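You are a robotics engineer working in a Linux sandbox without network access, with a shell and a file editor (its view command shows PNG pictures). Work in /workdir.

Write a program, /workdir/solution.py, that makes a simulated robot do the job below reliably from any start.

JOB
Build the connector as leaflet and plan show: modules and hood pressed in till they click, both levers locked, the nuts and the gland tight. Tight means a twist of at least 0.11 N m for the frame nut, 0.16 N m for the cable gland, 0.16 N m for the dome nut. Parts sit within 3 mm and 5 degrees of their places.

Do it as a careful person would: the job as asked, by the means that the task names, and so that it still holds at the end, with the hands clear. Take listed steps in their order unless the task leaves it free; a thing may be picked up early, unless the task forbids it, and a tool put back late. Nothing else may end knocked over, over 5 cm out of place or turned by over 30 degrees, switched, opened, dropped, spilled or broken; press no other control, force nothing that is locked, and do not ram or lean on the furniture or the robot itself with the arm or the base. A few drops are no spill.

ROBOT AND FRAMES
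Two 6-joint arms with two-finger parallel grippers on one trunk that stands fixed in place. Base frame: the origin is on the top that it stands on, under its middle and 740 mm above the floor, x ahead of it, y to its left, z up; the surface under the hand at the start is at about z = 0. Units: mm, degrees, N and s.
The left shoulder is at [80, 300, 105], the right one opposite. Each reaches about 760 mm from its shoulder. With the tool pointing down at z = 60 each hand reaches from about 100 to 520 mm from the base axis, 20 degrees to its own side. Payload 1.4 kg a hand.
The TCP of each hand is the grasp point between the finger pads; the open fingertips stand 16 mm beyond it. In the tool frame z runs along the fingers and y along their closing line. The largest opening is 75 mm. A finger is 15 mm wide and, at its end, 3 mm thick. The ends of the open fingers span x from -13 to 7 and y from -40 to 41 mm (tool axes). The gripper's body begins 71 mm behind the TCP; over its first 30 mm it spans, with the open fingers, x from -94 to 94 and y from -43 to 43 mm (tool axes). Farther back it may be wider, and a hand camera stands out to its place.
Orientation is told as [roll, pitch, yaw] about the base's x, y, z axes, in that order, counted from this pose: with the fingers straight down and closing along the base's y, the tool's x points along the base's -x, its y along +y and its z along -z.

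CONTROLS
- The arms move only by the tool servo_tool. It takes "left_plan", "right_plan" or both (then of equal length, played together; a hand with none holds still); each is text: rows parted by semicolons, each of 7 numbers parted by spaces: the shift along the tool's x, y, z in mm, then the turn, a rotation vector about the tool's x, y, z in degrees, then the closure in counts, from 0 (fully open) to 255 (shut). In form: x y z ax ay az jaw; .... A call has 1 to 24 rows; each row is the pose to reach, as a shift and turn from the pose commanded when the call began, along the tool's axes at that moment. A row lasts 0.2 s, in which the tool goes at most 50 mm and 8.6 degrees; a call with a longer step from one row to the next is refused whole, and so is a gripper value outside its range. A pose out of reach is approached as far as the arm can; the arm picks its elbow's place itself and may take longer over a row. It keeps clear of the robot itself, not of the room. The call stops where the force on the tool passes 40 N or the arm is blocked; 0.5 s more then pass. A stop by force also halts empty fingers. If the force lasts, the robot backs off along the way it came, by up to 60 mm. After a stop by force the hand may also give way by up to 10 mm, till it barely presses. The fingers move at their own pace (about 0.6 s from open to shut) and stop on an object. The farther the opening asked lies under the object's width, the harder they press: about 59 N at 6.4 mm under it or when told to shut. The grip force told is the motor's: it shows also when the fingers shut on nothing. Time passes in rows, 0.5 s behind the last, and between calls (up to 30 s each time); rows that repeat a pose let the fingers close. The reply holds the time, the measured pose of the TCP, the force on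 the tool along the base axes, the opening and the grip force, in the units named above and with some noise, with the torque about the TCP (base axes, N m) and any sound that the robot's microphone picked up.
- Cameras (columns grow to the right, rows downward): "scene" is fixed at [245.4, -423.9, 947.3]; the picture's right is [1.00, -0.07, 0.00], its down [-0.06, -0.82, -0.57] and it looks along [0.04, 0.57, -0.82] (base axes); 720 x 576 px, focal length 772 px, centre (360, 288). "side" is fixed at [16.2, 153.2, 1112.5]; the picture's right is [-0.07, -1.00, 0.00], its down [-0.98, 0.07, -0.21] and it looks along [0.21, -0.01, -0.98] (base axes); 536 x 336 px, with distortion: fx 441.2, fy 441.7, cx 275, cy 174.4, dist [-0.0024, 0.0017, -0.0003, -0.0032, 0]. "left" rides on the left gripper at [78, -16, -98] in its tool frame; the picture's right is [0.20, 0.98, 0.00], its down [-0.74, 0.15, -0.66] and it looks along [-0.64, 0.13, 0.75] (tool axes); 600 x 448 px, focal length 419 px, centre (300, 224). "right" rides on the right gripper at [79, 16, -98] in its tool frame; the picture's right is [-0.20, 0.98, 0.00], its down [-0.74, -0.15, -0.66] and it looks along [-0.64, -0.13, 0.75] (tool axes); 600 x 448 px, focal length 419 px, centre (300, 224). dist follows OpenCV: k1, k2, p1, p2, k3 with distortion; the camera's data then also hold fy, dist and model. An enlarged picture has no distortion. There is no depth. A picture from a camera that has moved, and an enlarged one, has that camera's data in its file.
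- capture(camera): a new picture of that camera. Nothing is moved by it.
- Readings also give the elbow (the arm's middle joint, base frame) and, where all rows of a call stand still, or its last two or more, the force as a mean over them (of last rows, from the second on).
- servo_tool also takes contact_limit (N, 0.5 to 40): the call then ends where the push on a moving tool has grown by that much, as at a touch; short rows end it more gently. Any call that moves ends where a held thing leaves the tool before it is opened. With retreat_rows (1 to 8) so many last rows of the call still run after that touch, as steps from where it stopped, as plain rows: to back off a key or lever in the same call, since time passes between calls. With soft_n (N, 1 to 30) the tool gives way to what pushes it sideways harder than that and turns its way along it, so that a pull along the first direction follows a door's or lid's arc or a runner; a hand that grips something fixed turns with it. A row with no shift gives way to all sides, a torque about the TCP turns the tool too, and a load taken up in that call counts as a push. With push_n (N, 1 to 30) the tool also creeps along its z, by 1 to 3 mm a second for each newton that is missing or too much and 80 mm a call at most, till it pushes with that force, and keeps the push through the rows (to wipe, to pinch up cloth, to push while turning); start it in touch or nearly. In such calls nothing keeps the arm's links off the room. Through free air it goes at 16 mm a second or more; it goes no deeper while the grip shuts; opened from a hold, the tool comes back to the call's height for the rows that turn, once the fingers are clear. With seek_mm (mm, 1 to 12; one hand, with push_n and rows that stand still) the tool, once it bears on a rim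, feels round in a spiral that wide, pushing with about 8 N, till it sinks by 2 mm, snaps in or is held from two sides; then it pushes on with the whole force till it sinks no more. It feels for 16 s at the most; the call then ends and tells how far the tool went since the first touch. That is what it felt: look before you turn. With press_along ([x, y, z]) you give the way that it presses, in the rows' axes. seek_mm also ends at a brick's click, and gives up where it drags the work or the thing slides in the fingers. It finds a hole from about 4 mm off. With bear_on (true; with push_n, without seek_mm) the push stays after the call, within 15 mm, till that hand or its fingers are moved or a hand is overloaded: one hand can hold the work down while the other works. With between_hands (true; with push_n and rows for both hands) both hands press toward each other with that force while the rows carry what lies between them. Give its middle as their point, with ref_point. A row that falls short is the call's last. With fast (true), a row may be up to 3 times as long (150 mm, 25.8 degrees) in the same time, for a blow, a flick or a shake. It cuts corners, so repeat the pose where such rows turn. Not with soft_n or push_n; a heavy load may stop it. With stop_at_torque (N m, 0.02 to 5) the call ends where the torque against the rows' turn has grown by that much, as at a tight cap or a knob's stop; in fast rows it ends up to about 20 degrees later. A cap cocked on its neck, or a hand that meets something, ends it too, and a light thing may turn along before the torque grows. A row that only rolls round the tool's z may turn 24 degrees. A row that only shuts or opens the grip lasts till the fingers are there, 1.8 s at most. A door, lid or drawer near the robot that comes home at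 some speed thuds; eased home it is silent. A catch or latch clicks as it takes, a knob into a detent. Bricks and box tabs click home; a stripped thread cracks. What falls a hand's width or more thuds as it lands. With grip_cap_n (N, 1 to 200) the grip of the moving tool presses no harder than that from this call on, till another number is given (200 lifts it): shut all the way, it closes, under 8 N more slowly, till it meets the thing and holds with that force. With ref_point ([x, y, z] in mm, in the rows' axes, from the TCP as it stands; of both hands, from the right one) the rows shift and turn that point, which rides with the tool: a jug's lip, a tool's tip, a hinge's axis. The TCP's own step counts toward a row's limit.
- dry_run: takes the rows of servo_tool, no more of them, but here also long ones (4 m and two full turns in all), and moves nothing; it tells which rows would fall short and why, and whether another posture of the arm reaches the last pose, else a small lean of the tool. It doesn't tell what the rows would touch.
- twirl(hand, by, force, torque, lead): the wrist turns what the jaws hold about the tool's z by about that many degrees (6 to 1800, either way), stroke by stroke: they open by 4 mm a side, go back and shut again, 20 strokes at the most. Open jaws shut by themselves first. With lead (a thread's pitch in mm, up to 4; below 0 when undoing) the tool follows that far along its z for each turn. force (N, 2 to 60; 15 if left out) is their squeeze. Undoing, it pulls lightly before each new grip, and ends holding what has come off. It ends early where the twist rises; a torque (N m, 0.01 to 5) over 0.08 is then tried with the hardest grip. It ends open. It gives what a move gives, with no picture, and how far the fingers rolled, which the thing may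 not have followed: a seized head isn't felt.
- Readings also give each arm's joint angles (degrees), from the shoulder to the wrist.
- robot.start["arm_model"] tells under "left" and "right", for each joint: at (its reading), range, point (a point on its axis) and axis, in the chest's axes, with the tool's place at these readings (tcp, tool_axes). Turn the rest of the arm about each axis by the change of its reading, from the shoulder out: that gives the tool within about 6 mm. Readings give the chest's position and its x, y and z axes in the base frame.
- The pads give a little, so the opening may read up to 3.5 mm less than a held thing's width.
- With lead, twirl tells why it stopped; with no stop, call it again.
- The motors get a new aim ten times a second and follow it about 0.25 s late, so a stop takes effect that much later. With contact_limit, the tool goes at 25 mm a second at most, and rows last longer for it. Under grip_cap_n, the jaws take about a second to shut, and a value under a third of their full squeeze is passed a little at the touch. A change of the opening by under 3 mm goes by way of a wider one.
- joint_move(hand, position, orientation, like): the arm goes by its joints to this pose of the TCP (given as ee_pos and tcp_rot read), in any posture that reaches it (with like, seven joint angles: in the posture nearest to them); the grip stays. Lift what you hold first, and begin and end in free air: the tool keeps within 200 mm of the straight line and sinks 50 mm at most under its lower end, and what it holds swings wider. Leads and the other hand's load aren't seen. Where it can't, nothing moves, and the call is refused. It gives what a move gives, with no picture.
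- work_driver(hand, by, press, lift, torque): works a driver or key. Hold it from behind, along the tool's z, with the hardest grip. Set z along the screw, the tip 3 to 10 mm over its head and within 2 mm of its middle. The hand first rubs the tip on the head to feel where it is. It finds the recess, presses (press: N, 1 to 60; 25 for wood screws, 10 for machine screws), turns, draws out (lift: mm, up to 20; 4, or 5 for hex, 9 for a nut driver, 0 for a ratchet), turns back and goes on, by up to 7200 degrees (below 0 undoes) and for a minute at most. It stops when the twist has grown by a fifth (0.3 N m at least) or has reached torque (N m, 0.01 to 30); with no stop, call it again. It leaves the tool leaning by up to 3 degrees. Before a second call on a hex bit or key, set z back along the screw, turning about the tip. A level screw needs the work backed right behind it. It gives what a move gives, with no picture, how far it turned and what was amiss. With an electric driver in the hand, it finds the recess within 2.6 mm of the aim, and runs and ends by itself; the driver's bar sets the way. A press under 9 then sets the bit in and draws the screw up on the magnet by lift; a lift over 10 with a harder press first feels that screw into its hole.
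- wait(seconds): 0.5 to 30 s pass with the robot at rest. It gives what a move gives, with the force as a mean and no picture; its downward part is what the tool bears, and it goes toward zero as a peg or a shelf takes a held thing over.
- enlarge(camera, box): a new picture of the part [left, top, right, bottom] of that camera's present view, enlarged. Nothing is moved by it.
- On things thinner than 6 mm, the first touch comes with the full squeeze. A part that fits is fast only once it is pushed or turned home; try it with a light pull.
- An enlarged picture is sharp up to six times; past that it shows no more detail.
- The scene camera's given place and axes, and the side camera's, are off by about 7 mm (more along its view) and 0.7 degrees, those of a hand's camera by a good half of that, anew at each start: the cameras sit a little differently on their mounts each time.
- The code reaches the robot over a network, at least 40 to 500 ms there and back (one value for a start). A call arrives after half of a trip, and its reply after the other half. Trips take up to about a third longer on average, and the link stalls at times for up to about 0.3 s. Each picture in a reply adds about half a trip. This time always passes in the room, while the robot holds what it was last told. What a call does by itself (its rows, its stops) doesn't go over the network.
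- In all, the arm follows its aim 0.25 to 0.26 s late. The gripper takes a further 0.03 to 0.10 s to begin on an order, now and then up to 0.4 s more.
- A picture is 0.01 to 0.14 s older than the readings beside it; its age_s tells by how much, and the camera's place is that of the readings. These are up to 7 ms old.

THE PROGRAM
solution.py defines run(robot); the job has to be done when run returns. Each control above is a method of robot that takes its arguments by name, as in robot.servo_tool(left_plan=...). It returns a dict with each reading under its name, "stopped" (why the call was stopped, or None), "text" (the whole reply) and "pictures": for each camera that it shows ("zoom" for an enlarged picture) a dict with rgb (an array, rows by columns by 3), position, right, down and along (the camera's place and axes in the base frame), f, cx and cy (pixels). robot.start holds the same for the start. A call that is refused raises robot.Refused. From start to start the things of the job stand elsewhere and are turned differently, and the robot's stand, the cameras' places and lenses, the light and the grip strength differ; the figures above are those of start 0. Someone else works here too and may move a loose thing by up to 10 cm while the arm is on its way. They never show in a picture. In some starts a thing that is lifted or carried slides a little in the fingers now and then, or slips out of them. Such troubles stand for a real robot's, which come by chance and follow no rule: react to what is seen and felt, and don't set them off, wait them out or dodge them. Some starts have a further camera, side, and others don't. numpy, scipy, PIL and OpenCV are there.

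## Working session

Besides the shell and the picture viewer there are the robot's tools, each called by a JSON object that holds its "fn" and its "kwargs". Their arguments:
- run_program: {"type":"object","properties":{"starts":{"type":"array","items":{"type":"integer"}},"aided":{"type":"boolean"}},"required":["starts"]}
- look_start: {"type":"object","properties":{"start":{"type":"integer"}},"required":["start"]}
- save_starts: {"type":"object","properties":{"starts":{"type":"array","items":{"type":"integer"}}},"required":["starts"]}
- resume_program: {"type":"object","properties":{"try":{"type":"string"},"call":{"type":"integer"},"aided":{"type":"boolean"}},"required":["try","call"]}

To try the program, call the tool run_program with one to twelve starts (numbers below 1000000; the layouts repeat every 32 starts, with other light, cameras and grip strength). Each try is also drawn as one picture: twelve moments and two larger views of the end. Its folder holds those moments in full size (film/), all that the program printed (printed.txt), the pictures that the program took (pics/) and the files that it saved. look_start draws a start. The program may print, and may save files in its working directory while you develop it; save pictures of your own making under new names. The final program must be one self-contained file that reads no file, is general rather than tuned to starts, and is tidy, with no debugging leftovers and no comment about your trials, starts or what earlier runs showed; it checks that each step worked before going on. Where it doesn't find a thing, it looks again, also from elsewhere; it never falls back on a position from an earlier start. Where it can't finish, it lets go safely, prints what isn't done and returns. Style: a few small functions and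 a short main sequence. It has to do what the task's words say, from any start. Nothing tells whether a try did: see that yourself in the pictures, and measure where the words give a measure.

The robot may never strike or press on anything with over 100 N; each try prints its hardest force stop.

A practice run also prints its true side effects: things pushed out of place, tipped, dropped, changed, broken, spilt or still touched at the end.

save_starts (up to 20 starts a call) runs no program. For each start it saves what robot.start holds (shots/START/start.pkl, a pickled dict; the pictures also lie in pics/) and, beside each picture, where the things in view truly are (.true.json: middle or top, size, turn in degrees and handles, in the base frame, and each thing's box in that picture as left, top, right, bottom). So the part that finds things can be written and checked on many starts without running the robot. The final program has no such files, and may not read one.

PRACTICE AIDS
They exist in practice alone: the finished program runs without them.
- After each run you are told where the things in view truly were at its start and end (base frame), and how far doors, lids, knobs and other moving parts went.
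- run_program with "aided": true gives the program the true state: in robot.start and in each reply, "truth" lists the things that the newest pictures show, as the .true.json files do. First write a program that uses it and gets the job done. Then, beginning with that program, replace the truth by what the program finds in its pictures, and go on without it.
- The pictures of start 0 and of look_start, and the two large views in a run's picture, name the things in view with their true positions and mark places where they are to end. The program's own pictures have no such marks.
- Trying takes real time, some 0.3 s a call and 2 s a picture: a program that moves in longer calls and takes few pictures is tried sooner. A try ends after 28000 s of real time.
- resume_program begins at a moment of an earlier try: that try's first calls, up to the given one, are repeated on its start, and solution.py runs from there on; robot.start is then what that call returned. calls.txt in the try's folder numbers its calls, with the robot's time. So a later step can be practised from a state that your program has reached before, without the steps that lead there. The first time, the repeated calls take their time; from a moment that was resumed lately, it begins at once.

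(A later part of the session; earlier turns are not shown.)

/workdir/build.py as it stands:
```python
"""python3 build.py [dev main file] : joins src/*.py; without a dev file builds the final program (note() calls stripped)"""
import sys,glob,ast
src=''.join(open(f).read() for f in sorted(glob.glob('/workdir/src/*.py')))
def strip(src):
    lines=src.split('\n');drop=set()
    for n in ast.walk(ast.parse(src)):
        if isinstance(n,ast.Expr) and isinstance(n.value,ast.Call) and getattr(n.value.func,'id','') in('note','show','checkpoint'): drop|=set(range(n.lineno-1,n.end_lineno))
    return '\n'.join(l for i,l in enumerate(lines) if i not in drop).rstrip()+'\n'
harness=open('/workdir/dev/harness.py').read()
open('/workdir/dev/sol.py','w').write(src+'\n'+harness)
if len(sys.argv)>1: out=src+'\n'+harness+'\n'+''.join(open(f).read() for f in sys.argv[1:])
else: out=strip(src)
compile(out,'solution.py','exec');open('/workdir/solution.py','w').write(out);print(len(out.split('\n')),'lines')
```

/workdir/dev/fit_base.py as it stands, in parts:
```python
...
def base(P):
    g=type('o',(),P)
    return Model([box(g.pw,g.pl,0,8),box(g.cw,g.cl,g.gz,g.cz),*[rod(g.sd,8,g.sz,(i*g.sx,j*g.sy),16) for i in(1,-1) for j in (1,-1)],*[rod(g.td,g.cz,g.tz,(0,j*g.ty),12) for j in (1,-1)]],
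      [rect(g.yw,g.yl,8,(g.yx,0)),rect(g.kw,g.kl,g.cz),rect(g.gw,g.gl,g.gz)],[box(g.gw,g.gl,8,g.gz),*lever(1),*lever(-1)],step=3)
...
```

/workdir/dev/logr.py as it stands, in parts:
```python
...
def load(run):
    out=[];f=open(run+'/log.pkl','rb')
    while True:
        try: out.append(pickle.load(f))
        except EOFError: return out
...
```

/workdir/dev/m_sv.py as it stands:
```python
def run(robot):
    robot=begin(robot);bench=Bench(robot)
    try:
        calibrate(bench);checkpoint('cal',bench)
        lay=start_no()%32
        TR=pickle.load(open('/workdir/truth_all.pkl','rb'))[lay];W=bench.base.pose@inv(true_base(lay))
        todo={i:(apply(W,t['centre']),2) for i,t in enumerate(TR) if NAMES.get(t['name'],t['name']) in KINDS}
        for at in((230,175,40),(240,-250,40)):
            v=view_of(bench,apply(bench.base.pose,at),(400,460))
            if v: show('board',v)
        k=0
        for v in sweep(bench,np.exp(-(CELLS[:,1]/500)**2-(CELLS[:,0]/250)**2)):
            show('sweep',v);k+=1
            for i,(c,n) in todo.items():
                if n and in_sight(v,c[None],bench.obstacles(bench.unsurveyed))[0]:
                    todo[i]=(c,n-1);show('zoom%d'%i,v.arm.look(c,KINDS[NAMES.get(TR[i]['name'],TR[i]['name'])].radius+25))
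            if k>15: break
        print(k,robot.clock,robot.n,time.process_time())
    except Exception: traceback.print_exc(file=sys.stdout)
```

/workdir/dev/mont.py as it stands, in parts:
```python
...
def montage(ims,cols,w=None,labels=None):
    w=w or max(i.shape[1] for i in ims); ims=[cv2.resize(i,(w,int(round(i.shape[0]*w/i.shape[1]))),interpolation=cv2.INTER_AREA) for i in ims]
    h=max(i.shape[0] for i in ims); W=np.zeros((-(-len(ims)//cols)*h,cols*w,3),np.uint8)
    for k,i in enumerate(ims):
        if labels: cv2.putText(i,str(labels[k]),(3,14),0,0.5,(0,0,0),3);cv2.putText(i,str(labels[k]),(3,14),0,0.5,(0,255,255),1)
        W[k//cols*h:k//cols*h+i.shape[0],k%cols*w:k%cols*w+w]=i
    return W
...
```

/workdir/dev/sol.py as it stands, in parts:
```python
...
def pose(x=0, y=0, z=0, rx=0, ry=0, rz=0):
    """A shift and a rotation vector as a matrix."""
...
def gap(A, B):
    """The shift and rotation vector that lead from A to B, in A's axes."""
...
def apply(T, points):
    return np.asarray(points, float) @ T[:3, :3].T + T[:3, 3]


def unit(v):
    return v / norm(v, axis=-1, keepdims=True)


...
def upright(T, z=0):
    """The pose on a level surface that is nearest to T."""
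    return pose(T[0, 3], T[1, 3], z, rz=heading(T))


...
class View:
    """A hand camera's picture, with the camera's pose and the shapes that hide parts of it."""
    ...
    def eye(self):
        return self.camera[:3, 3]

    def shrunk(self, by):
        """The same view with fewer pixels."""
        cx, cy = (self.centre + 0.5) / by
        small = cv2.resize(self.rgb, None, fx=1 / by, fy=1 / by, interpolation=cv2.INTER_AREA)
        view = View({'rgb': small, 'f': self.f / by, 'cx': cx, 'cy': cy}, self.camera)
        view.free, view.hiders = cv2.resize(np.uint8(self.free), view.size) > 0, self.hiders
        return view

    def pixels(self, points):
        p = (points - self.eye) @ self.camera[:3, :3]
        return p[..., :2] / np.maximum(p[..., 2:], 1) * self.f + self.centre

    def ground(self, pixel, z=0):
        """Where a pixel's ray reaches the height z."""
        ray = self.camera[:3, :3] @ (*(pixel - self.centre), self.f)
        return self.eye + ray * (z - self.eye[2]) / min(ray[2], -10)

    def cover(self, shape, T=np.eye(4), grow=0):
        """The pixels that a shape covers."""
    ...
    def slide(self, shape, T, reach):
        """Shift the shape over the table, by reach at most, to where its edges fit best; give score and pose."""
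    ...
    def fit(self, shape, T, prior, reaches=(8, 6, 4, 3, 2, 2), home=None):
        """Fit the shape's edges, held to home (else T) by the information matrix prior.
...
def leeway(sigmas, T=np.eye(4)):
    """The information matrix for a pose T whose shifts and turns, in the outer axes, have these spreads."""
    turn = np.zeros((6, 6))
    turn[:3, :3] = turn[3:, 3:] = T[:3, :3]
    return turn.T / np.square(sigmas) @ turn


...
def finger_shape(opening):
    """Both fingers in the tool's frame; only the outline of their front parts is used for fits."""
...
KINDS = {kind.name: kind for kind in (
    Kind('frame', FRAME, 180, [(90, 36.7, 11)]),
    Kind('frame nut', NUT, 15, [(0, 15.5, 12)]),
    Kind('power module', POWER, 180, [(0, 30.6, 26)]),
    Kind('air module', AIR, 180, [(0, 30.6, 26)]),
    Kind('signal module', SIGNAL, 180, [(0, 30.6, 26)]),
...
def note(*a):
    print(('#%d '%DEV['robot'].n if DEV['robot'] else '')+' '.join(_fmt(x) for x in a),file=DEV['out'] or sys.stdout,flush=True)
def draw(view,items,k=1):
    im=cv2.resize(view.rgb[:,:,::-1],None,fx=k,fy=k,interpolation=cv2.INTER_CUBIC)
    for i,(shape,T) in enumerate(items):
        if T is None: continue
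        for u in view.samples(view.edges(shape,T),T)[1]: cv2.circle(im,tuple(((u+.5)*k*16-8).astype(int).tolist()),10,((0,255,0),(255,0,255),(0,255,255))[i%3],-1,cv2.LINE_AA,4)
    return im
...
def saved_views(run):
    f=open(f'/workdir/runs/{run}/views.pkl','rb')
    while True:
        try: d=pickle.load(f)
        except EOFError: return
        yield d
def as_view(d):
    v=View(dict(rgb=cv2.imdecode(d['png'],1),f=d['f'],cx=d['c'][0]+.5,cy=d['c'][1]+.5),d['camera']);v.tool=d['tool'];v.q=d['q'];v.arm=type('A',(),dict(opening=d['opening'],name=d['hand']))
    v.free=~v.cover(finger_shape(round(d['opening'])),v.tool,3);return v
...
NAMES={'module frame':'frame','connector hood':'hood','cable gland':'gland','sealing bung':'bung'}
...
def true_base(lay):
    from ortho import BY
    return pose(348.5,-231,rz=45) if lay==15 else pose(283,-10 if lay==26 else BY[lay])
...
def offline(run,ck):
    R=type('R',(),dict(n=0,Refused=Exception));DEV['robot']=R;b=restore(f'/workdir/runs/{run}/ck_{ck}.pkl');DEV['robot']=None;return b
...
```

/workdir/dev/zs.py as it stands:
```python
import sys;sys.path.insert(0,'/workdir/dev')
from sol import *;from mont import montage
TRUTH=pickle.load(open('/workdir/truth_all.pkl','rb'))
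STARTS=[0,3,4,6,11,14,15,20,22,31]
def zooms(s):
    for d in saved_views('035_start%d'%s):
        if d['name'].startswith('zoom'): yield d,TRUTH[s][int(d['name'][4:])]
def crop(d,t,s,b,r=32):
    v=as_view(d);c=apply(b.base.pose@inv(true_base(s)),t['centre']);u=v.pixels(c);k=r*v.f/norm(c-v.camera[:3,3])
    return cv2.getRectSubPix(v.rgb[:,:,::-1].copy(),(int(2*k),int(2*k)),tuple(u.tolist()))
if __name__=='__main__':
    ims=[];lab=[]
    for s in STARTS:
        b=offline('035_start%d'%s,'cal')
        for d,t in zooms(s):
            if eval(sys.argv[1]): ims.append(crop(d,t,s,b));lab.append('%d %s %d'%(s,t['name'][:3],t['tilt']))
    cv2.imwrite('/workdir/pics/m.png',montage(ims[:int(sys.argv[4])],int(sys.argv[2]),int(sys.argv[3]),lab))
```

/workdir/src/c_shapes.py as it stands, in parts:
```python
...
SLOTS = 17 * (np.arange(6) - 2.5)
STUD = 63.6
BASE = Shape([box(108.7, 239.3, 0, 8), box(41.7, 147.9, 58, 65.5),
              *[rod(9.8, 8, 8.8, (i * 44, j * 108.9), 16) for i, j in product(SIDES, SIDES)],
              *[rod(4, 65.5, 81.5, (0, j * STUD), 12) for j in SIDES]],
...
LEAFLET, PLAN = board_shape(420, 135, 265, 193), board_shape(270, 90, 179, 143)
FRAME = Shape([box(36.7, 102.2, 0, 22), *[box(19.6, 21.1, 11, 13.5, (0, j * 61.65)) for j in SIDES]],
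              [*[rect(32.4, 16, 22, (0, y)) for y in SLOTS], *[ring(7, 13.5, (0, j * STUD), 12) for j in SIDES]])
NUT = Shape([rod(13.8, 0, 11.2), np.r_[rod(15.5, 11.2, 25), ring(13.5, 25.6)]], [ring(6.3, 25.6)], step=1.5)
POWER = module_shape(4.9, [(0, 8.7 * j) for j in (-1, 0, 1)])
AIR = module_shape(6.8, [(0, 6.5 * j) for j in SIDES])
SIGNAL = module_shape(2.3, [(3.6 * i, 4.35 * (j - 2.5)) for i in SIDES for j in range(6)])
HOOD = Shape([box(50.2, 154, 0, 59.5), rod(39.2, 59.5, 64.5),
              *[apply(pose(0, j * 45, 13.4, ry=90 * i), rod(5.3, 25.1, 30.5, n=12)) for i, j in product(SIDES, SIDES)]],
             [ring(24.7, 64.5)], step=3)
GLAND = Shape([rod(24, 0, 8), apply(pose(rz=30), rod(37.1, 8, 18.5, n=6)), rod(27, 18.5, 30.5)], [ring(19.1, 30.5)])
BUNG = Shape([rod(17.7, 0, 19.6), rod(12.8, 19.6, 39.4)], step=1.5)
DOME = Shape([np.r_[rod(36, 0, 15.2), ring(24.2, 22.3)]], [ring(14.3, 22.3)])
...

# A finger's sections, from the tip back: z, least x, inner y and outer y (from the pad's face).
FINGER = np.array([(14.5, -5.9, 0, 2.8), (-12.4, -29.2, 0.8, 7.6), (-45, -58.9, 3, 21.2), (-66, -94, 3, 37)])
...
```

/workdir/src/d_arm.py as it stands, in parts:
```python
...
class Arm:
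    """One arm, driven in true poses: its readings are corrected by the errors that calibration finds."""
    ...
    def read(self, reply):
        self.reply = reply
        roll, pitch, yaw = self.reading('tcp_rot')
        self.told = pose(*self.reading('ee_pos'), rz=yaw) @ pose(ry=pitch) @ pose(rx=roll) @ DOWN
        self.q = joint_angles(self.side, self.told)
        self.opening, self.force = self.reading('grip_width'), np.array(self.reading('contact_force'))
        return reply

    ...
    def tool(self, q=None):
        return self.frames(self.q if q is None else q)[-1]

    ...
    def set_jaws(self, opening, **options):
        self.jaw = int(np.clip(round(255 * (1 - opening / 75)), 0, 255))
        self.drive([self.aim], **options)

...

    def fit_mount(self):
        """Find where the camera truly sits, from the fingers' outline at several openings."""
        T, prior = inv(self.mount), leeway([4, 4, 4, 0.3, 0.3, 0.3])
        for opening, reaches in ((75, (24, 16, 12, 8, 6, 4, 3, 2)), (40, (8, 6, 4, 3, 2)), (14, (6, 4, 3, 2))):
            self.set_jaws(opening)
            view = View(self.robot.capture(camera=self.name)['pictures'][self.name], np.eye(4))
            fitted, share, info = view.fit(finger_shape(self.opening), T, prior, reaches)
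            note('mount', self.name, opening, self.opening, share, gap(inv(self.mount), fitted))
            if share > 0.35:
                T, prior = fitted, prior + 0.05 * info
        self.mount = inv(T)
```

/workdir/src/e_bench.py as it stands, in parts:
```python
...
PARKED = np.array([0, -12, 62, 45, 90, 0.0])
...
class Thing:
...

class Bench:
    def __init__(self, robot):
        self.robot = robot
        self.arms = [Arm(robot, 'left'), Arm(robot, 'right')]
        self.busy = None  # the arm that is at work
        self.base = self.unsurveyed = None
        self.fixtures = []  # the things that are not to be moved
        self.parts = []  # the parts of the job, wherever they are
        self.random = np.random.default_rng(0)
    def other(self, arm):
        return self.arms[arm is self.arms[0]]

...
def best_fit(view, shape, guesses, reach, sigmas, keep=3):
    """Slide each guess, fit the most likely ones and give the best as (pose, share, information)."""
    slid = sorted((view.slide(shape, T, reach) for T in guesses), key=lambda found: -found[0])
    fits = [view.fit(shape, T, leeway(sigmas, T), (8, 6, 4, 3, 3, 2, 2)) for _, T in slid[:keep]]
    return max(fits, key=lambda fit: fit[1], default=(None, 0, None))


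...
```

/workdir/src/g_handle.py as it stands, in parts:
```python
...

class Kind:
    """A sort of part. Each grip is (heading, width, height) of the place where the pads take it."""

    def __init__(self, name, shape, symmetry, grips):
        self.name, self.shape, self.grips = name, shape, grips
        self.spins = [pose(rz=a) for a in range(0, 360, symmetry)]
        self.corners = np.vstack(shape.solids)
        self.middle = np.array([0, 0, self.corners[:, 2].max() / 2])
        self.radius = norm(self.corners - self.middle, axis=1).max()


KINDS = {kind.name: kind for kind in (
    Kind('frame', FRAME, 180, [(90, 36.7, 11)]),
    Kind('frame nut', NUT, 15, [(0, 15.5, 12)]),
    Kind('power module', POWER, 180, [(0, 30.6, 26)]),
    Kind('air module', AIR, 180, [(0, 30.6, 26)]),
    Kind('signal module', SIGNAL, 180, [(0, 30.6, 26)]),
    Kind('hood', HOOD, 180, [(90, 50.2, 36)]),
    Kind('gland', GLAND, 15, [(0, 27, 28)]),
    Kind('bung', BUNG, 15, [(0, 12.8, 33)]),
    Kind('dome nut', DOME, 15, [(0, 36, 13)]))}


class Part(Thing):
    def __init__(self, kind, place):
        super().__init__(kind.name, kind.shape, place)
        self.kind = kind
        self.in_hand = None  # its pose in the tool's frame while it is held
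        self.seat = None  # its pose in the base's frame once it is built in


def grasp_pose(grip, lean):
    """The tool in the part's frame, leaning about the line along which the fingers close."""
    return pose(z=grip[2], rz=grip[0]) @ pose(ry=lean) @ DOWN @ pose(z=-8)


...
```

View /workdir/pics/m.png

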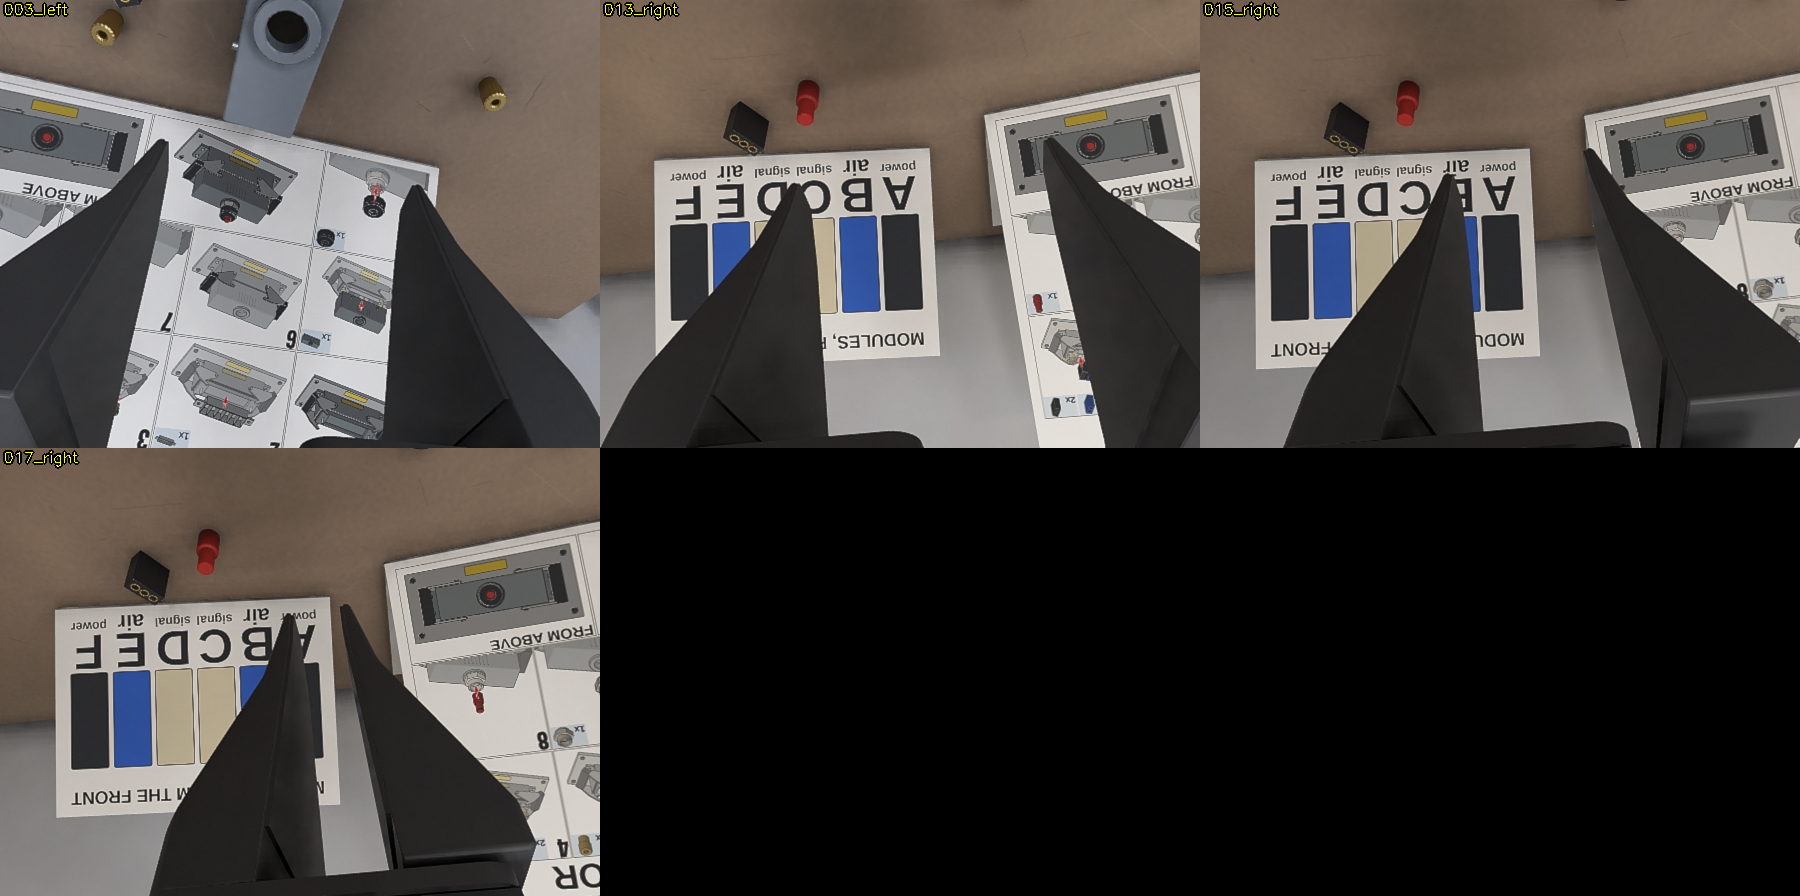

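```bash
cd /workdir && python3 - <<'E'
p='/workdir/src/d_arm.py';s=open(p).read()
a=s.index("    def fit_mount(self):")
s=s[:a]+'''    def fit_mount(self):
        """Find where the camera truly sits, from the fingers' outline at several openings; tell whether it worked."""
        home, views = inv(self.mount), []
        for opening in (75, 40, 14):
            self.set_jaws(opening)
            picture = self.robot.capture(camera=self.name)['pictures'][self.name]
            views.append((View(picture, np.eye(4)), finger_shape(self.opening)))
        T, shares = fit_fingers(views, home)
        note('mount', self.name, np.array(shares), gap(home, T))
        if min(shares) > 0.55:
            self.mount = inv(T)
        return min(shares) > 0.55


def fit_fingers(views, home):
    """The tool's pose before the camera, near home, and the share of the fingers' edges that fit in each view."""
    prior, shares = leeway([4, 4, 4, 0.3, 0.3, 0.3]), []
    small, fingers = views[0][0].shrunk(2), views[0][1]
    T = max((small.fit(fingers, pose(*shift) @ home, prior, (12, 8, 5, 3, 2), home)
             for shift in product((0, -5, 5), (0, -5, 5), (0, -6, 6))), key=lambda fit: fit[1])[0]
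    for view, fingers in views:
        T, share, info = view.fit(fingers, T, prior)
        prior = prior + 0.05 * info
        shares.append(share)
    return T, shares


'''
open(p,'w').write(s)
E
python3 build.py dev/m_sv.py; cat > dev/t_mount.py <<'E'
import sys;sys.path.insert(0,'/workdir/dev')
from zs import *;import logr
for s in STARTS:
    run='/workdir/runs/035_start%d'%s;V=logr.views(run)[:6];st=logr.load(run)[0][3]
    R=type('R',(),dict(start=st))
    for h,vs in(('left',V[:3]),('right',V[3:])):
        arm=Arm(R,h);views=[(View(logr.rgb(v),np.eye(4)),finger_shape(v['read'][h+'_grip_width'])) for v in vs]
        T,sh=fit_fingers(views,inv(arm.mount));print(s,h,np.array(sh),gap(inv(arm.mount),T))
E
time python3 dev/t_mount.py
```

```text
1089 lines
0 left [0.86 0.89 0.85] [-0.14  2.73  0.99  0.37 -0.46 -0.43]
0 right [0.89 0.87 0.88] [-2.   -0.33  2.41  0.5   0.   -0.15]
3 left [0.88 0.88 0.85] [ 0.13  1.03  4.18 -0.15  0.01  0.44]
3 right [0.88 0.85 0.77] [ 3.12  7.65 -6.4  -0.2  -0.42 -0.15]
4 left [0.88 0.87 0.87] [-1.04  1.18 -2.78 -0.16  0.34 -0.13]
4 right [0.85 0.89 0.88] [-3.58 -0.82 -0.92  0.16  0.08 -0.13]
6 left [0.89 0.85 0.84] [-1.79 -1.49  2.7  -0.23  0.01 -0.38]
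6 right [0.87 0.83 0.82] [ 1.65  5.4  -0.39 -0.27 -0.03  0.1 ]
11 left [0.9  0.88 0.89] [ 3.68 -0.88 -3.22  0.02  0.15 -0.04]
11 right [0.88 0.87 0.68] [ 3.55  0.04 -3.81 -0.62  0.47  0.36]
14 left [0.9  0.86 0.88] [-3.72 -3.38  0.4   0.14 -0.4  -0.03]
14 right [0.85 0.78 0.77] [ 3.25 -2.74 -1.76  0.19 -0.1   0.34]
15 left [0.89 0.9  0.87] [-0.9  -0.63 -2.15  0.58 -0.54 -0.19]
15 right [0.91 0.87 0.88] [ 5.43  1.45 -7.38  0.18 -0.04 -0.25]
20 left [0.87 0.82 0.84] [ 3.22  3.23  4.26  0.06 -0.3  -0.16]
20 right [0.85 0.83 0.77] [-0.15 -4.31 -0.68 -0.07 -0.39 -0.1 ]
22 left [0.88 0.87 0.86] [-2.67  1.52  3.71 -0.22 -0.19 -0.08]
22 right [0.84 0.82 0.77] [ 0.47 -4.07 -0.09 -0.37 -0.33 -0.18]
31 left [0.9  0.82 0.85] [ 3.57 -4.45 -4.07  0.29 -0.08  0.49]
31 right [0.8  0.79 0.84] [ 6.02  0.64 -1.08 -0.25 -0.12  0.32]
real	0m11.254s
user	0m10.756s
sys	0m0.243s
```

```bash
cd /workdir && python3 - <<'E'
s=open('dev/calstudy.py').read()
s=s.replace("ALL={}\nfor s in STARTS:","import logr\nALL=pickle.load(open('dev/calstudy.pkl','rb'))\nfor s in (3,31):")
s=s.replace("    V=[]\n","""    V=[];run='/workdir/runs/035_start%d'%s;VV=logr.views(run)[:6];R=type('R',(),dict(start=logr.load(run)[0][3]))
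    for h,vs in(('left',VV[:3]),('right',VV[3:])): A[h].mount=inv(fit_fingers([(View(logr.rgb(v),np.eye(4)),finger_shape(v['read'][h+'_grip_width'])) for v in vs],inv(Arm(R,h).mount))[0])
""")
open('dev/calstudy.py','w').write(s)
E
python3 dev/calstudy.py; cat >> dev/zs.py <<'E'
def scene(s):
    b=offline('035_start%d'%s,'cal');D=pickle.load(open('/workdir/dev/calstudy.pkl','rb'))[s];A={a.name:a for a in b.arms}
    for a in b.arms: a.errors,a.mount=D['err'][a.name],D['mount'][a.name]
    for t in b.fixtures: t.pose=D['holder'] if t.name=='holder' else D['base']
    V=[]
    for d in saved_views('035_start%d'%s):
        v=as_view(d);v.arm=A[d['hand']];v.name=d['name'];v.n=d['n'];v.camera=v.arm.tool(v.q)@v.arm.mount;v.tool=v.arm.tool(v.q);v.free=~v.cover(finger_shape(round(d['opening'])),v.tool,3);V.append(v)
    return b,V
def enter(b,v):
    v.arm.q=v.q;v.arm.opening=0;b.other(v.arm).q=PARKED
E
cat > dev/colstat.py <<'E'
import sys;sys.path.insert(0,'/workdir/dev')
from zs import *
C={}
for s in STARTS:
    b,V=scene(s);tabs=[]
    for v in V:
        if v.name=='sweep':
            full=v;L=np.log(cv2.GaussianBlur(v.rgb,(0,0),1)+6.)[v.free];F=np.c_[L[:,0]-L[:,1],L[:,2]-L[:,1],L[:,1]];m=F[:,0]-F[:,1]>.12;tab=np.median(F[m],0);tabs.append((v.arm.name[0],*tab.round(2).tolist()))
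            C.setdefault('table',[]).append((F[m]-tab)[::500])
        if not v.name.startswith('zoom'): continue
        t=TRUTH[s][int(v.name[4:])];k=KINDS[NAMES.get(t['name'],t['name'])]
        if t['tilt']>5: continue
        T0=b.base.pose@inv(true_base(s))@pose(*t['centre'][:2],t['foot_top_z'][0],rz=t['yaw']-90*(k.name in('frame','hood')))
        T,sh,_=best_fit(v,k.shape,[T0],9,(9,9,2,1,1,6));v.__dict__.pop('edge_maps',0)
        m=cv2.erode(np.uint8(full.cover(k.shape,T)&full.free),np.ones((3,3)))>0
        L=np.log(cv2.GaussianBlur(full.rgb,(0,0),1)+6.)[m];F=np.c_[L[:,0]-L[:,1],L[:,2]-L[:,1],L[:,1]]-tab
        C.setdefault(k.name,[]).append(F[::max(1,len(F)//100)]);C.setdefault('sh '+k.name,[]).append(sh)
    print(s,tabs[:9:2])
pickle.dump(C,open('dev/col.pkl','wb'))
im=np.full((900,1800,3),255,np.uint8);cols={'table':(0,100,0),'frame':(200,200,0),'hood':(255,0,255),'gland':(150,150,150),'power module':(0,0,0),'dome nut':(100,0,100),'air module':(255,0,0),'signal module':(0,200,200),'frame nut':(0,120,255),'bung':(0,0,255)}
for k,c in cols.items():
    F=np.vstack(C[k]);print(k,np.percentile(F,[10,50,90],axis=0).T.round(2).tolist(),np.percentile(C.get('sh '+k,[0]),[0,10,50]).round(2))
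    for u,v,l in F[::2]:
        cv2.circle(im,(int(450+u*450),int(450-v*450)),1,c,-1);cv2.circle(im,(int(1350+(u-v)*400),int(450-l*250)),1,c,-1)
cv2.imwrite('pics/m.png',im)
E
python3 dev/colstat.py
```

```text
3 cal 1.6 other 2.1 40 {'left': [1, 1, 2], 'right': [1, 2, 2, 1, 2, 3, 2, 4, 2, 2, 4]} [ -20.7  -256.61   89.89]
     [ 0.5 -2.2 -1.6  0.6 -1.6  0.  -0.3  0.9 -0.1 -0.2  3.2 -3.1] [-0.5  2.2  1.   0.1 -0.1  0.2  1.   0.3 -0.3 -2.7 -0.1 -3.6]
31 cal 1.6 other 1.5 43 {'left': [1, 1, 2, 3, 3, 2, 1, 1, 1, 2, 2, 1, 1], 'right': []} [ -19.88 -255.56   90.14]
     [ 1.7  2.9 -5.5  0.8 -0.7  0.3 -2.2 -0.  -0.3  3.6 -0.6  0.3] [-1.7 -3.   0.4 -0.4  0.   0.4  2.3 -0.2 -0.6 -2.6  1.9  4.9]
0 [('l', 0.12, -0.12, 4.74), ('l', 0.12, -0.11, 4.66), ('l', 0.13, -0.12, 4.82), ('l', 0.12, -0.1, 4.78), ('l', 0.13, -0.12, 4.77)]
3 [('r', 0.16, -0.15, 4.64), ('l', 0.15, -0.13, 4.92), ('r', 0.15, -0.14, 4.67), ('l', 0.15, -0.13, 4.98), ('r', 0.15, -0.15, 4.56)]
4 [('r', 0.07, -0.09, 4.82), ('l', 0.12, -0.12, 4.57), ('r', 0.08, -0.1, 4.86), ('l', 0.11, -0.11, 4.58), ('l', 0.11, -0.12, 4.55)]
6 [('l', 0.09, -0.14, 4.87), ('r', 0.14, -0.17, 4.88), ('l', 0.1, -0.14, 4.71), ('r', 0.14, -0.17, 4.81), ('r', 0.14, -0.16, 4.96)]
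11 [('r', 0.13, -0.19, 4.77), ('r', 0.13, -0.19, 4.62), ('l', 0.17, -0.23, 4.56), ('r', 0.13, -0.2, 4.62), ('l', 0.17, -0.22, 4.63)]
14 [('l', 0.15, -0.2, 4.94), ('r', 0.15, -0.21, 4.96), ('r', 0.15, -0.2, 4.96), ('l', 0.16, -0.2, 4.84), ('l', 0.15, -0.19, 4.86)]
15 [('r', 0.08, -0.12, 4.83), ('r', 0.07, -0.12, 4.98), ('r', 0.08, -0.14, 4.82), ('r', 0.08, -0.13, 4.84), ('r', 0.08, -0.13, 4.83)]
20 [('l', 0.15, -0.17, 4.74), ('l', 0.15, -0.16, 4.55), ('r', 0.14, -0.17, 5.0), ('l', 0.15, -0.17, 4.57), ('r', 0.15, -0.17, 4.91)]
22 [('r', 0.09, -0.13, 4.54), ('l', 0.12, -0.14, 4.83), ('r', 0.08, -0.13, 4.58), ('r', 0.08, -0.12, 4.63), ('r', 0.08, -0.13, 4.61)]
31 [('l', 0.12, -0.09, 4.62), ('l', 0.12, -0.09, 4.62), ('l', 0.12, -0.09, 4.49), ('l', 0.13, -0.1, 4.68), ('l', 0.12, -0.09, 4.63)]
table [[-0.02, 0.0, 0.01], [-0.02, 0.0, 0.02], [-0.18, 0.0, 0.11]] [0. 0. 0.]
frame [[-0.16, -0.15, -0.11], [0.11, 0.14, 0.16], [-0.67, 0.23, 0.64]] [0.66 0.67 0.72]
hood [[-0.19, -0.17, -0.13], [0.14, 0.17, 0.18], [-0.6, 0.16, 0.29]] [0.59 0.65 0.69]
gland [[-0.13, -0.11, -0.03], [0.02, 0.1, 0.13], [-0.62, -0.05, 0.46]] [0.37 0.39 0.5 ]
power module [[-0.13, -0.07, -0.01], [-0.17, 0.07, 0.16], [-1.23, -0.67, -0.01]] [0.4  0.52 0.56]
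dome nut [[-0.16, -0.13, -0.02], [0.05, 0.17, 0.19], [-1.49, -0.83, -0.39]] [0.34 0.36 0.44]
air module [[-0.58, -0.35, -0.12], [0.15, 0.61, 0.76], [-0.86, -0.24, 0.28]] [0.4  0.51 0.6 ]
signal module [[-0.08, -0.05, -0.02], [-0.15, -0.06, -0.01], [-0.41, 0.24, 0.57]] [0.57 0.63 0.73]
frame nut [[-0.01, 0.07, 0.17], [-0.52, -0.32, -0.22], [-0.8, -0.35, 0.43]] [0.32 0.37 0.41]
bung [[0.61, 0.86, 1.02], [-0.0, 0.05, 0.09], [-1.38, -0.91, -0.52]] [0.47 0.51 0.6 ]
```

View /workdir/pics/m.png

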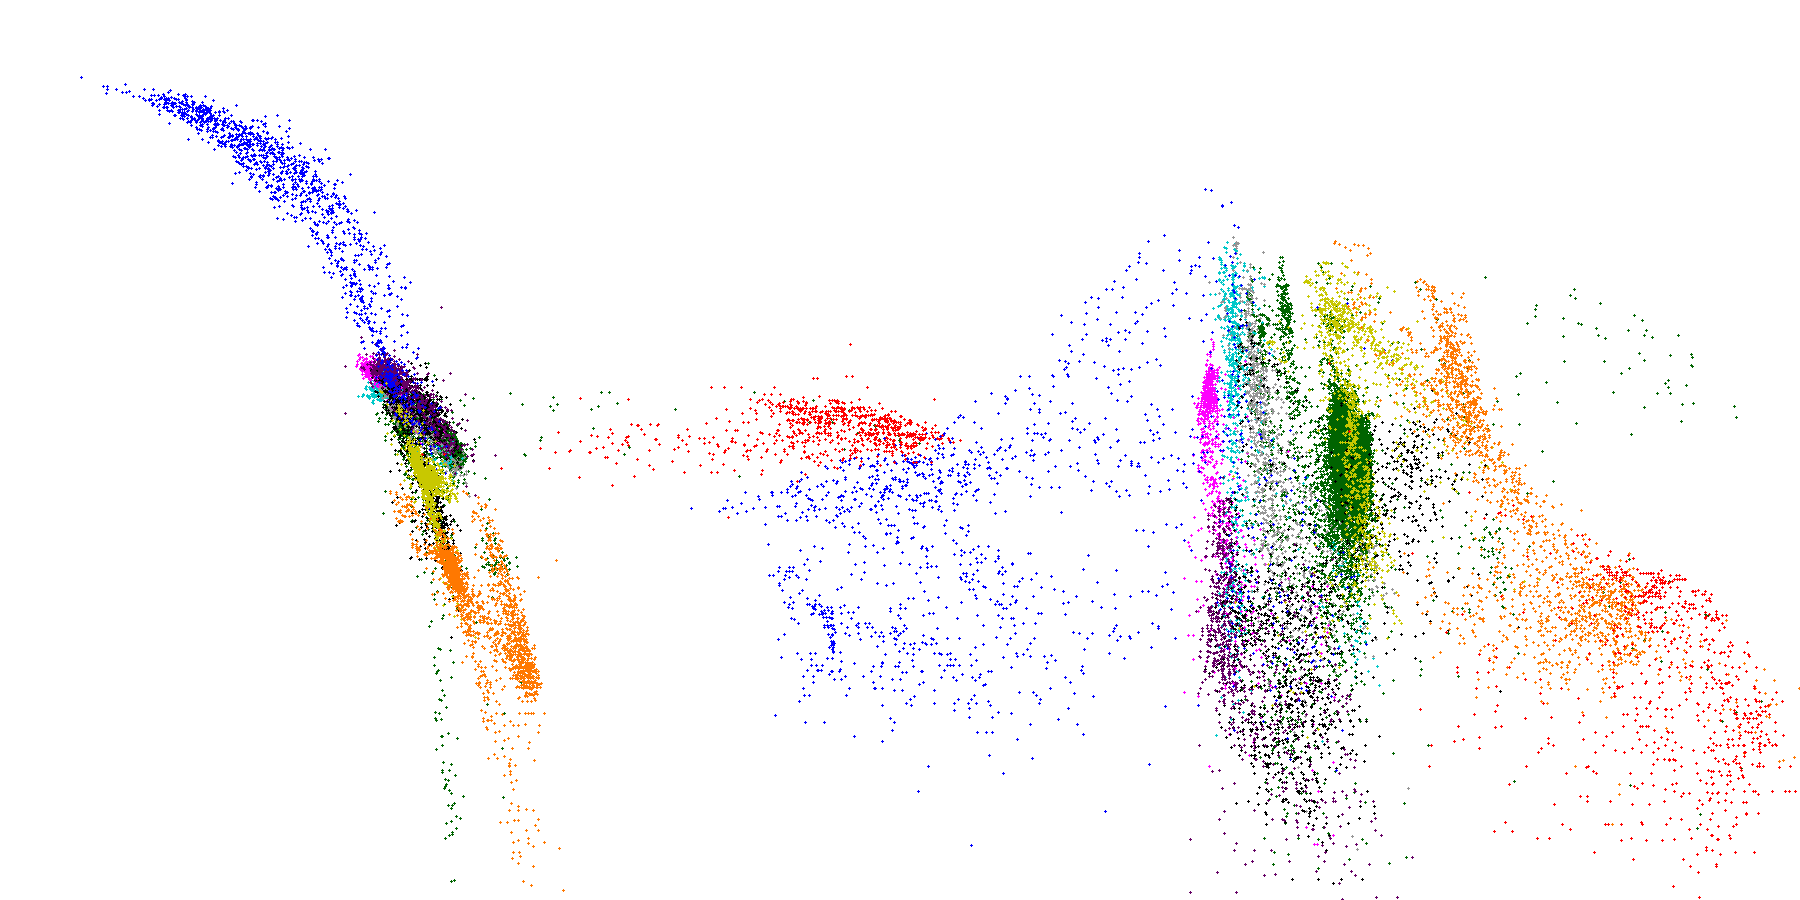

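```bash
cd /workdir && python3 - <<'E'
p='/workdir/src/c_shapes.py';s=open(p).read()
a=s.index("# A finger's sections")
s=s[:a]+'''
class Kind:
    """A sort of part. It looks the same after a turn by period about its axis.

    Each grip is the heading, width and height of a place where the pads can take it.
    """

    def __init__(self, name, shape, colour, period, grips):
        self.name, self.shape, self.colour, self.period, self.grips = name, shape, colour, period, grips
        self.spins = [pose(rz=a) for a in range(0, 360, 180 if period == 180 else 30)]
        self.corners = np.vstack(shape.solids)
        self.middle = np.array([0, 0, self.corners[:, 2].max() / 2])
        self.radius = norm(self.corners - self.middle, axis=1).max()
        self.rests = [self.laid(turn) for turn in (pose(), pose(ry=90), pose(rx=180), pose(rx=90))]
        self.rests = self.rests[:4 if period == 180 else 3]

    def laid(self, turn):
        """The part turned so, on the level z = 0, with its middle over the origin."""
        x, y, _ = apply(turn, self.middle)
        return pose(-x, -y, -apply(turn, self.corners)[:, 2].min()) @ turn


MODULE_GRIPS = [(0, 30.6, 26), (90, 14, 26)]
KINDS = {kind.name: kind for kind in (
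    Kind('hood', HOOD, 'grey', 180, [(90, 50.2, 36)]),
    Kind('frame', FRAME, 'grey', 180, [(90, 36.7, 11)]),
    Kind('bung', BUNG, 'red', 1, [(0, 12.8, 33)]),
    Kind('frame nut', NUT, 'brass', 1, [(0, 15.5, 16)]),
    Kind('air module', AIR, 'blue', 180, MODULE_GRIPS),
    Kind('signal module', SIGNAL, 'beige', 180, MODULE_GRIPS),
    Kind('power module', POWER, 'black', 180, MODULE_GRIPS),
    Kind('dome nut', DOME, 'black', 1, [(0, 36, 13)]),
    Kind('gland', GLAND, 'silver', 60, [(0, 27, 28)]))}

'''+s[a:]
open(p,'w').write(s)
p='/workdir/src/g_handle.py';s=open(p).read()
a=s.index("class Kind:");b=s.index("def grasp_pose")
s=s[:a]+s[b:]
open(p,'w').write(s)
p='/workdir/src/e_bench.py';s=open(p).read()
s=s.replace('''class Bench:''','''class Part(Thing):
    """A part of the job; its pose is None while it is not known where it lies."""

    def __init__(self, kind, place=None):
        super().__init__(kind.name, kind.shape, place)
        self.kind = kind
        self.in_hand = None  # its pose in the tool's frame while it is held
        self.seat = None  # its pose in the base's frame once it is built in


class Bench:''')
open(p,'w').write(s)

p='/workdir/src/f_survey.py';s=open(p).read()
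s+='''

def shades(view):
    """Each pixel's redness, blueness and brightness, as logarithms."""
    r, g, b = cv2.split(np.log(cv2.GaussianBlur(view.rgb, (0, 0), 0.8) + np.float32(6)))
    return r - g, b - g, g


def table_shade(views):
    """The table's redness and blueness in these pictures of one camera."""
    found = np.hstack([np.array(shades(view))[:2, ::8, ::8][:, view.free[::8, ::8]] for view in views])
    return np.median(found[:, found[0] - found[1] > 0.1], axis=1)


def colours(view):
    """Masks of the parts' colours, told from the table's."""
    u, v, light = shades(view)
    u, v = u - view.arm.table[0], v - view.arm.table[1]
    table = np.hypot(u, v) < 0.05
    light = light - np.median(light[table] if table.any() else light)
    red, blue = u > 0.3, v > 0.33
    brass, grey = (v < -0.19) & ~red, (v - u > 0.15) & ~blue
    return {'red': red, 'blue': blue, 'brass': brass, 'grey': grey, 'table': table,
            'beige': (u + v < -0.055) & (v < 0.05) & (v > -0.3),
            'black': (grey & (light < -0.15)) | ((light < -0.8) & (np.hypot(u, v) < 0.2)),
            'silver': (v - u > 0.08) & ~blue & (light > -0.45)}


def find_board(bench, name, shape, near, views):
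    """Find a board that stands near a place, as a white face with table before and beside it."""
    face = shape.solids[0][:4]
    rim = np.vstack([np.linspace(a, b, 12) for a, b in zip(face, np.roll(face, -1, 0))])
    outward = 10 * unit(rim - face.mean(0))
    points = np.vstack([rim - outward, (rim + outward).clip((-999, -999, 0), 999)])
    places = [near @ pose(x, y, rz=yaw)
              for x, y, yaw in product(range(-80, 81, 10), range(-130, 131, 13), range(-28, 29, 4))]
    spots, scores = np.array([apply(T, points) for T in places]), 0
    for view in views:
        masks = colours(view)
        sign = np.pad((masks['silver'] * 1.0 - 2 * masks['table']) * view.free, 1)
        u, v = np.moveaxis(np.int32(view.pixels(spots) + 1.5).clip(0, view.size + 1), 2, 0)
        scores += sign[v, u][:, :len(rim)].sum(1) - sign[v, u][:, len(rim):].clip(-1, 0.3).sum(1)
    T, best = places[np.argmax(scores)], 0
    prior = leeway((8, 8, 2, 0.5, 0.5, 2))
    for view in views:
        fitted, share, info = view.fit(shape, T, prior, (12, 8, 6, 4, 3, 2))
        if share > 0.4:
            T, prior, best = fitted, prior + 0.02 * info, max(best, share)
    spread = np.sqrt(np.diag(inv(prior)))[:2]
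    note('board', name, max(scores), best, spread, gap(bench.base.pose, T))
    return Thing(name, shape, upright(T)) if spread.max() < 4 else None


def floors(bench, view, pixel, kind):
    """The heights of the level surfaces on which a part that is seen at the pixel may rest."""
    heights = [0]
    for thing, (x, y, z) in ((bench.base, PLATE), (bench.holder, HOLDER_SIZE)):
        at = apply(inv(thing.pose), view.ground(pixel, z + kind.middle[2]))
        if abs(at[0]) < x / 2 + 4 and abs(at[1]) < y / 2 + 4:
            heights.append(z)
    return heights


def likeness(view, masks, kind, T, share):
    """How well a part at T explains the picture, by its edges and its colour; about 1 for the true one."""
    whole = view.cover(kind.shape, T)
    shown = whole & view.free
    if shown.sum() < 0.5 * whole.sum() + 1:
        return 0
    return share / 0.5 * min(1, 0.2 + masks[kind.colour][shown].mean() / 0.6)


def recognise(bench, view, kinds, point, reach):
    """The kind and pose that explain best what is seen near a point: (likeness, kind, pose)."""
    pixel, found = view.pixels(point), [(0, None, None)]
    small = view.shrunk(max(1, round(view.f / norm(point - view.eye) / 1.6)))
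    masks = colours(view)
    for kind in kinds:
        slid = []
        for rest, floor in product(kind.rests[:1 if kind.radius > 50 else 4], floors(bench, view, pixel, kind)):
            at = view.ground(pixel, floor + apply(rest, kind.middle)[2])
            yaws = np.arange(0, kind.period if abs(rest[2, 2]) > 0.5 else 360, min(12, 400 / kind.radius))
            slid += sorted((small.slide(kind.shape, pose(*at[:2], floor, rz=yaw) @ rest, reach) for yaw in yaws),
                           key=lambda entry: -entry[0])[:3]
        for _, T in sorted(slid, key=lambda entry: -entry[0])[:6]:
            T, share, _ = view.fit(kind.shape, T, leeway((6, 6, 2.5, 1.5, 1.5, 8), T), (12, 8, 6, 4, 3, 2, 2))
            found.append((likeness(view, masks, kind, T, share), kind, T))
    return max(found, key=lambda entry: entry[0])
'''
open(p,'w').write(s)
p='/workdir/src/c_shapes.py';s=open(p).read()
s=s.replace("STUD = 63.6\n","STUD = 63.6\nPLATE, HOLDER_SIZE = (108.7, 239.3, 8), (200, 60, 17.5)\n")
open(p,'w').write(s)
E
python3 build.py dev/m_sv.py; cat >> dev/zs.py <<'E'
def scene2(s):
    b,V=scene(s);b.holder=b.fixtures[1]
    for a in b.arms:
        vs=[v for v in V if v.arm is a and v.name=='cal']
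        a.table=table_shade(vs) if vs else np.array([.12,-.14])
    return b,V
def true_pose(b,s,t):
    k=KINDS[NAMES.get(t['name'],t['name'])];return k,apply(b.base.pose@inv(true_base(s)),t['centre'])
E
cat > dev/t_board.py <<'E'
import sys;sys.path.insert(0,'/workdir/dev')
from zs import *
ims=[]
for s in STARTS:
    b,V=scene2(s);print(s,[a.table for a in b.arms],[(t['name'],gap(true_base(s),pose(*t['centre'][:2],rz=t['yaw']+90)@pose(-t['size'][1]/2))[[0,1,5]]) for t in TRUTH[s] if t['name'] in('leaflet','module plan')])
    vs=[v for v in V if v.name=='cal']
    B=[find_board(b,n,sh,b.base.pose@pose(*at),vs) for n,sh,at in(('leaflet',LEAFLET,(200,175)),('plan',PLAN,(210,-250)))]
    ims+=[draw(v,[(x.shape,x.pose) for x in B if x]) for v in V if v.name=='board']
cv2.imwrite('pics/m.png',montage(ims,5,360))
E
time python3 dev/t_board.py
```

```text
1191 lines
0 [array([ 0.12, -0.12], dtype=float32), array([ 0.11, -0.1 ], dtype=float32)] [('leaflet', array([213.51, 155.32,   1.  ]))]
board leaflet 182.10 0.88 [1.41 1.27] [218.6 155.9 3.04 -0.28 0.20 0.35]
board plan 164.80 0.77 [2.56 1.47] [250.5 -233.4 -0.82 0.29 0.21 4.88]
3 [array([ 0.16, -0.14], dtype=float32), array([ 0.15, -0.15], dtype=float32)] []
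board leaflet 107.50 0.91 [2.04 1.79] [230.3 172.5 -0.27 -0.49 0.06 4.94]
board plan 271.70 0.88 [1.83 1.58] [258.8 -222.9 2.73 -0.55 0.29 -7.04]
4 [array([ 0.12, -0.12], dtype=float32), array([ 0.07, -0.09], dtype=float32)] [('leaflet', array([215.74, 197.73,  -4.  ]))]
board leaflet 113.10 0.85 [2.42 1.49] [223.2 197.9 0.80 0.36 0.16 -3.97]
board plan 201.60 0.80 [2.46 1.92] [253.2 -243.8 1.38 -0.21 0.16 1.15]
6 [array([ 0.1 , -0.14], dtype=float32), array([ 0.14, -0.17], dtype=float32)] [('leaflet', array([179.56, 146.37,  -2.  ])), ('module plan', array([ 198.77, -292.77,   -5.  ]))]
board leaflet 154.90 0.83 [1.24 1.09] [184.3 145.0 0.91 -0.06 0.19 -1.74]
board plan 223.10 0.87 [1.64 1.22] [200.4 -294.0 3.66 -0.29 0.43 -5.31]
11 [array([ 0.16, -0.22], dtype=float32), array([ 0.13, -0.19], dtype=float32)] [('module plan', array([ 222.59, -300.42,   10.  ]))]
board leaflet 139.00 0.82 [1.44 1.56] [181.2 135.5 2.19 -0.42 0.14 -2.01]
board plan 209.60 0.78 [1.55 2.25] [225.1 -301.4 -0.61 0.02 0.41 9.99]
14 [array([ 0.16, -0.2 ], dtype=float32), array([ 0.15, -0.2 ], dtype=float32)] [('leaflet', array([204.63, 140.95,   3.  ])), ('module plan', array([ 211.6 , -265.26,   -3.  ]))]
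board leaflet 172.40 0.90 [1.58 1.50] [210.0 141.4 -0.69 -0.17 0.25 3.27]
board plan 158.90 0.86 [2.01 1.36] [212.2 -264.1 -0.21 -0.45 0.18 -3.25]
15 [array([ 0.12, -0.14]), array([ 0.08, -0.14], dtype=float32)] [('leaflet', array([217.12, 120.29,   1.  ]))]
board leaflet 41.50 0.41 [6.46 4.39] [233.4 46.5 0.60 -0.06 -0.03 -7.07]
board plan 128.70 0.85 [2.13 1.95] [216.8 -255.8 2.34 -0.44 0.40 5.10]
20 [array([ 0.16, -0.18], dtype=float32), array([ 0.14, -0.17], dtype=float32)] [('leaflet', array([229.63, 150.95,   3.  ])), ('module plan', array([ 197.77, -252.23,    5.  ]))]
board leaflet 185.70 0.89 [1.68 1.28] [234.6 152.8 1.97 0.03 0.69 2.63]
board plan 188.90 0.87 [1.50 1.50] [203.5 -252.4 0.36 -0.58 0.20 4.81]
22 [array([ 0.13, -0.15], dtype=float32), array([ 0.08, -0.13], dtype=float32)] [('module plan', array([ 227.94, -254.51,   15.  ]))]
board leaflet 150.20 0.85 [2.38 1.57] [216.7 154.1 2.51 -0.02 0.33 -1.02]
board plan 252.50 0.85 [1.25 2.07] [230.2 -253.2 3.78 -0.27 -0.02 14.5]
31 [array([ 0.12, -0.1 ], dtype=float32), array([ 0.14, -0.12], dtype=float32)] [('leaflet', array([207.51, 156.68,  -1.  ]))]
board leaflet 198.90 0.77 [2.16 1.77] [215.5 154.7 -0.98 0.23 0.15 -0.22]
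board plan 169.10 0.91 [2.92 1.56] [250.8 -204.3 1.59 -0.12 0.12 -14.1]
real	0m41.052s
user	0m40.022s
sys	0m1.915s
```

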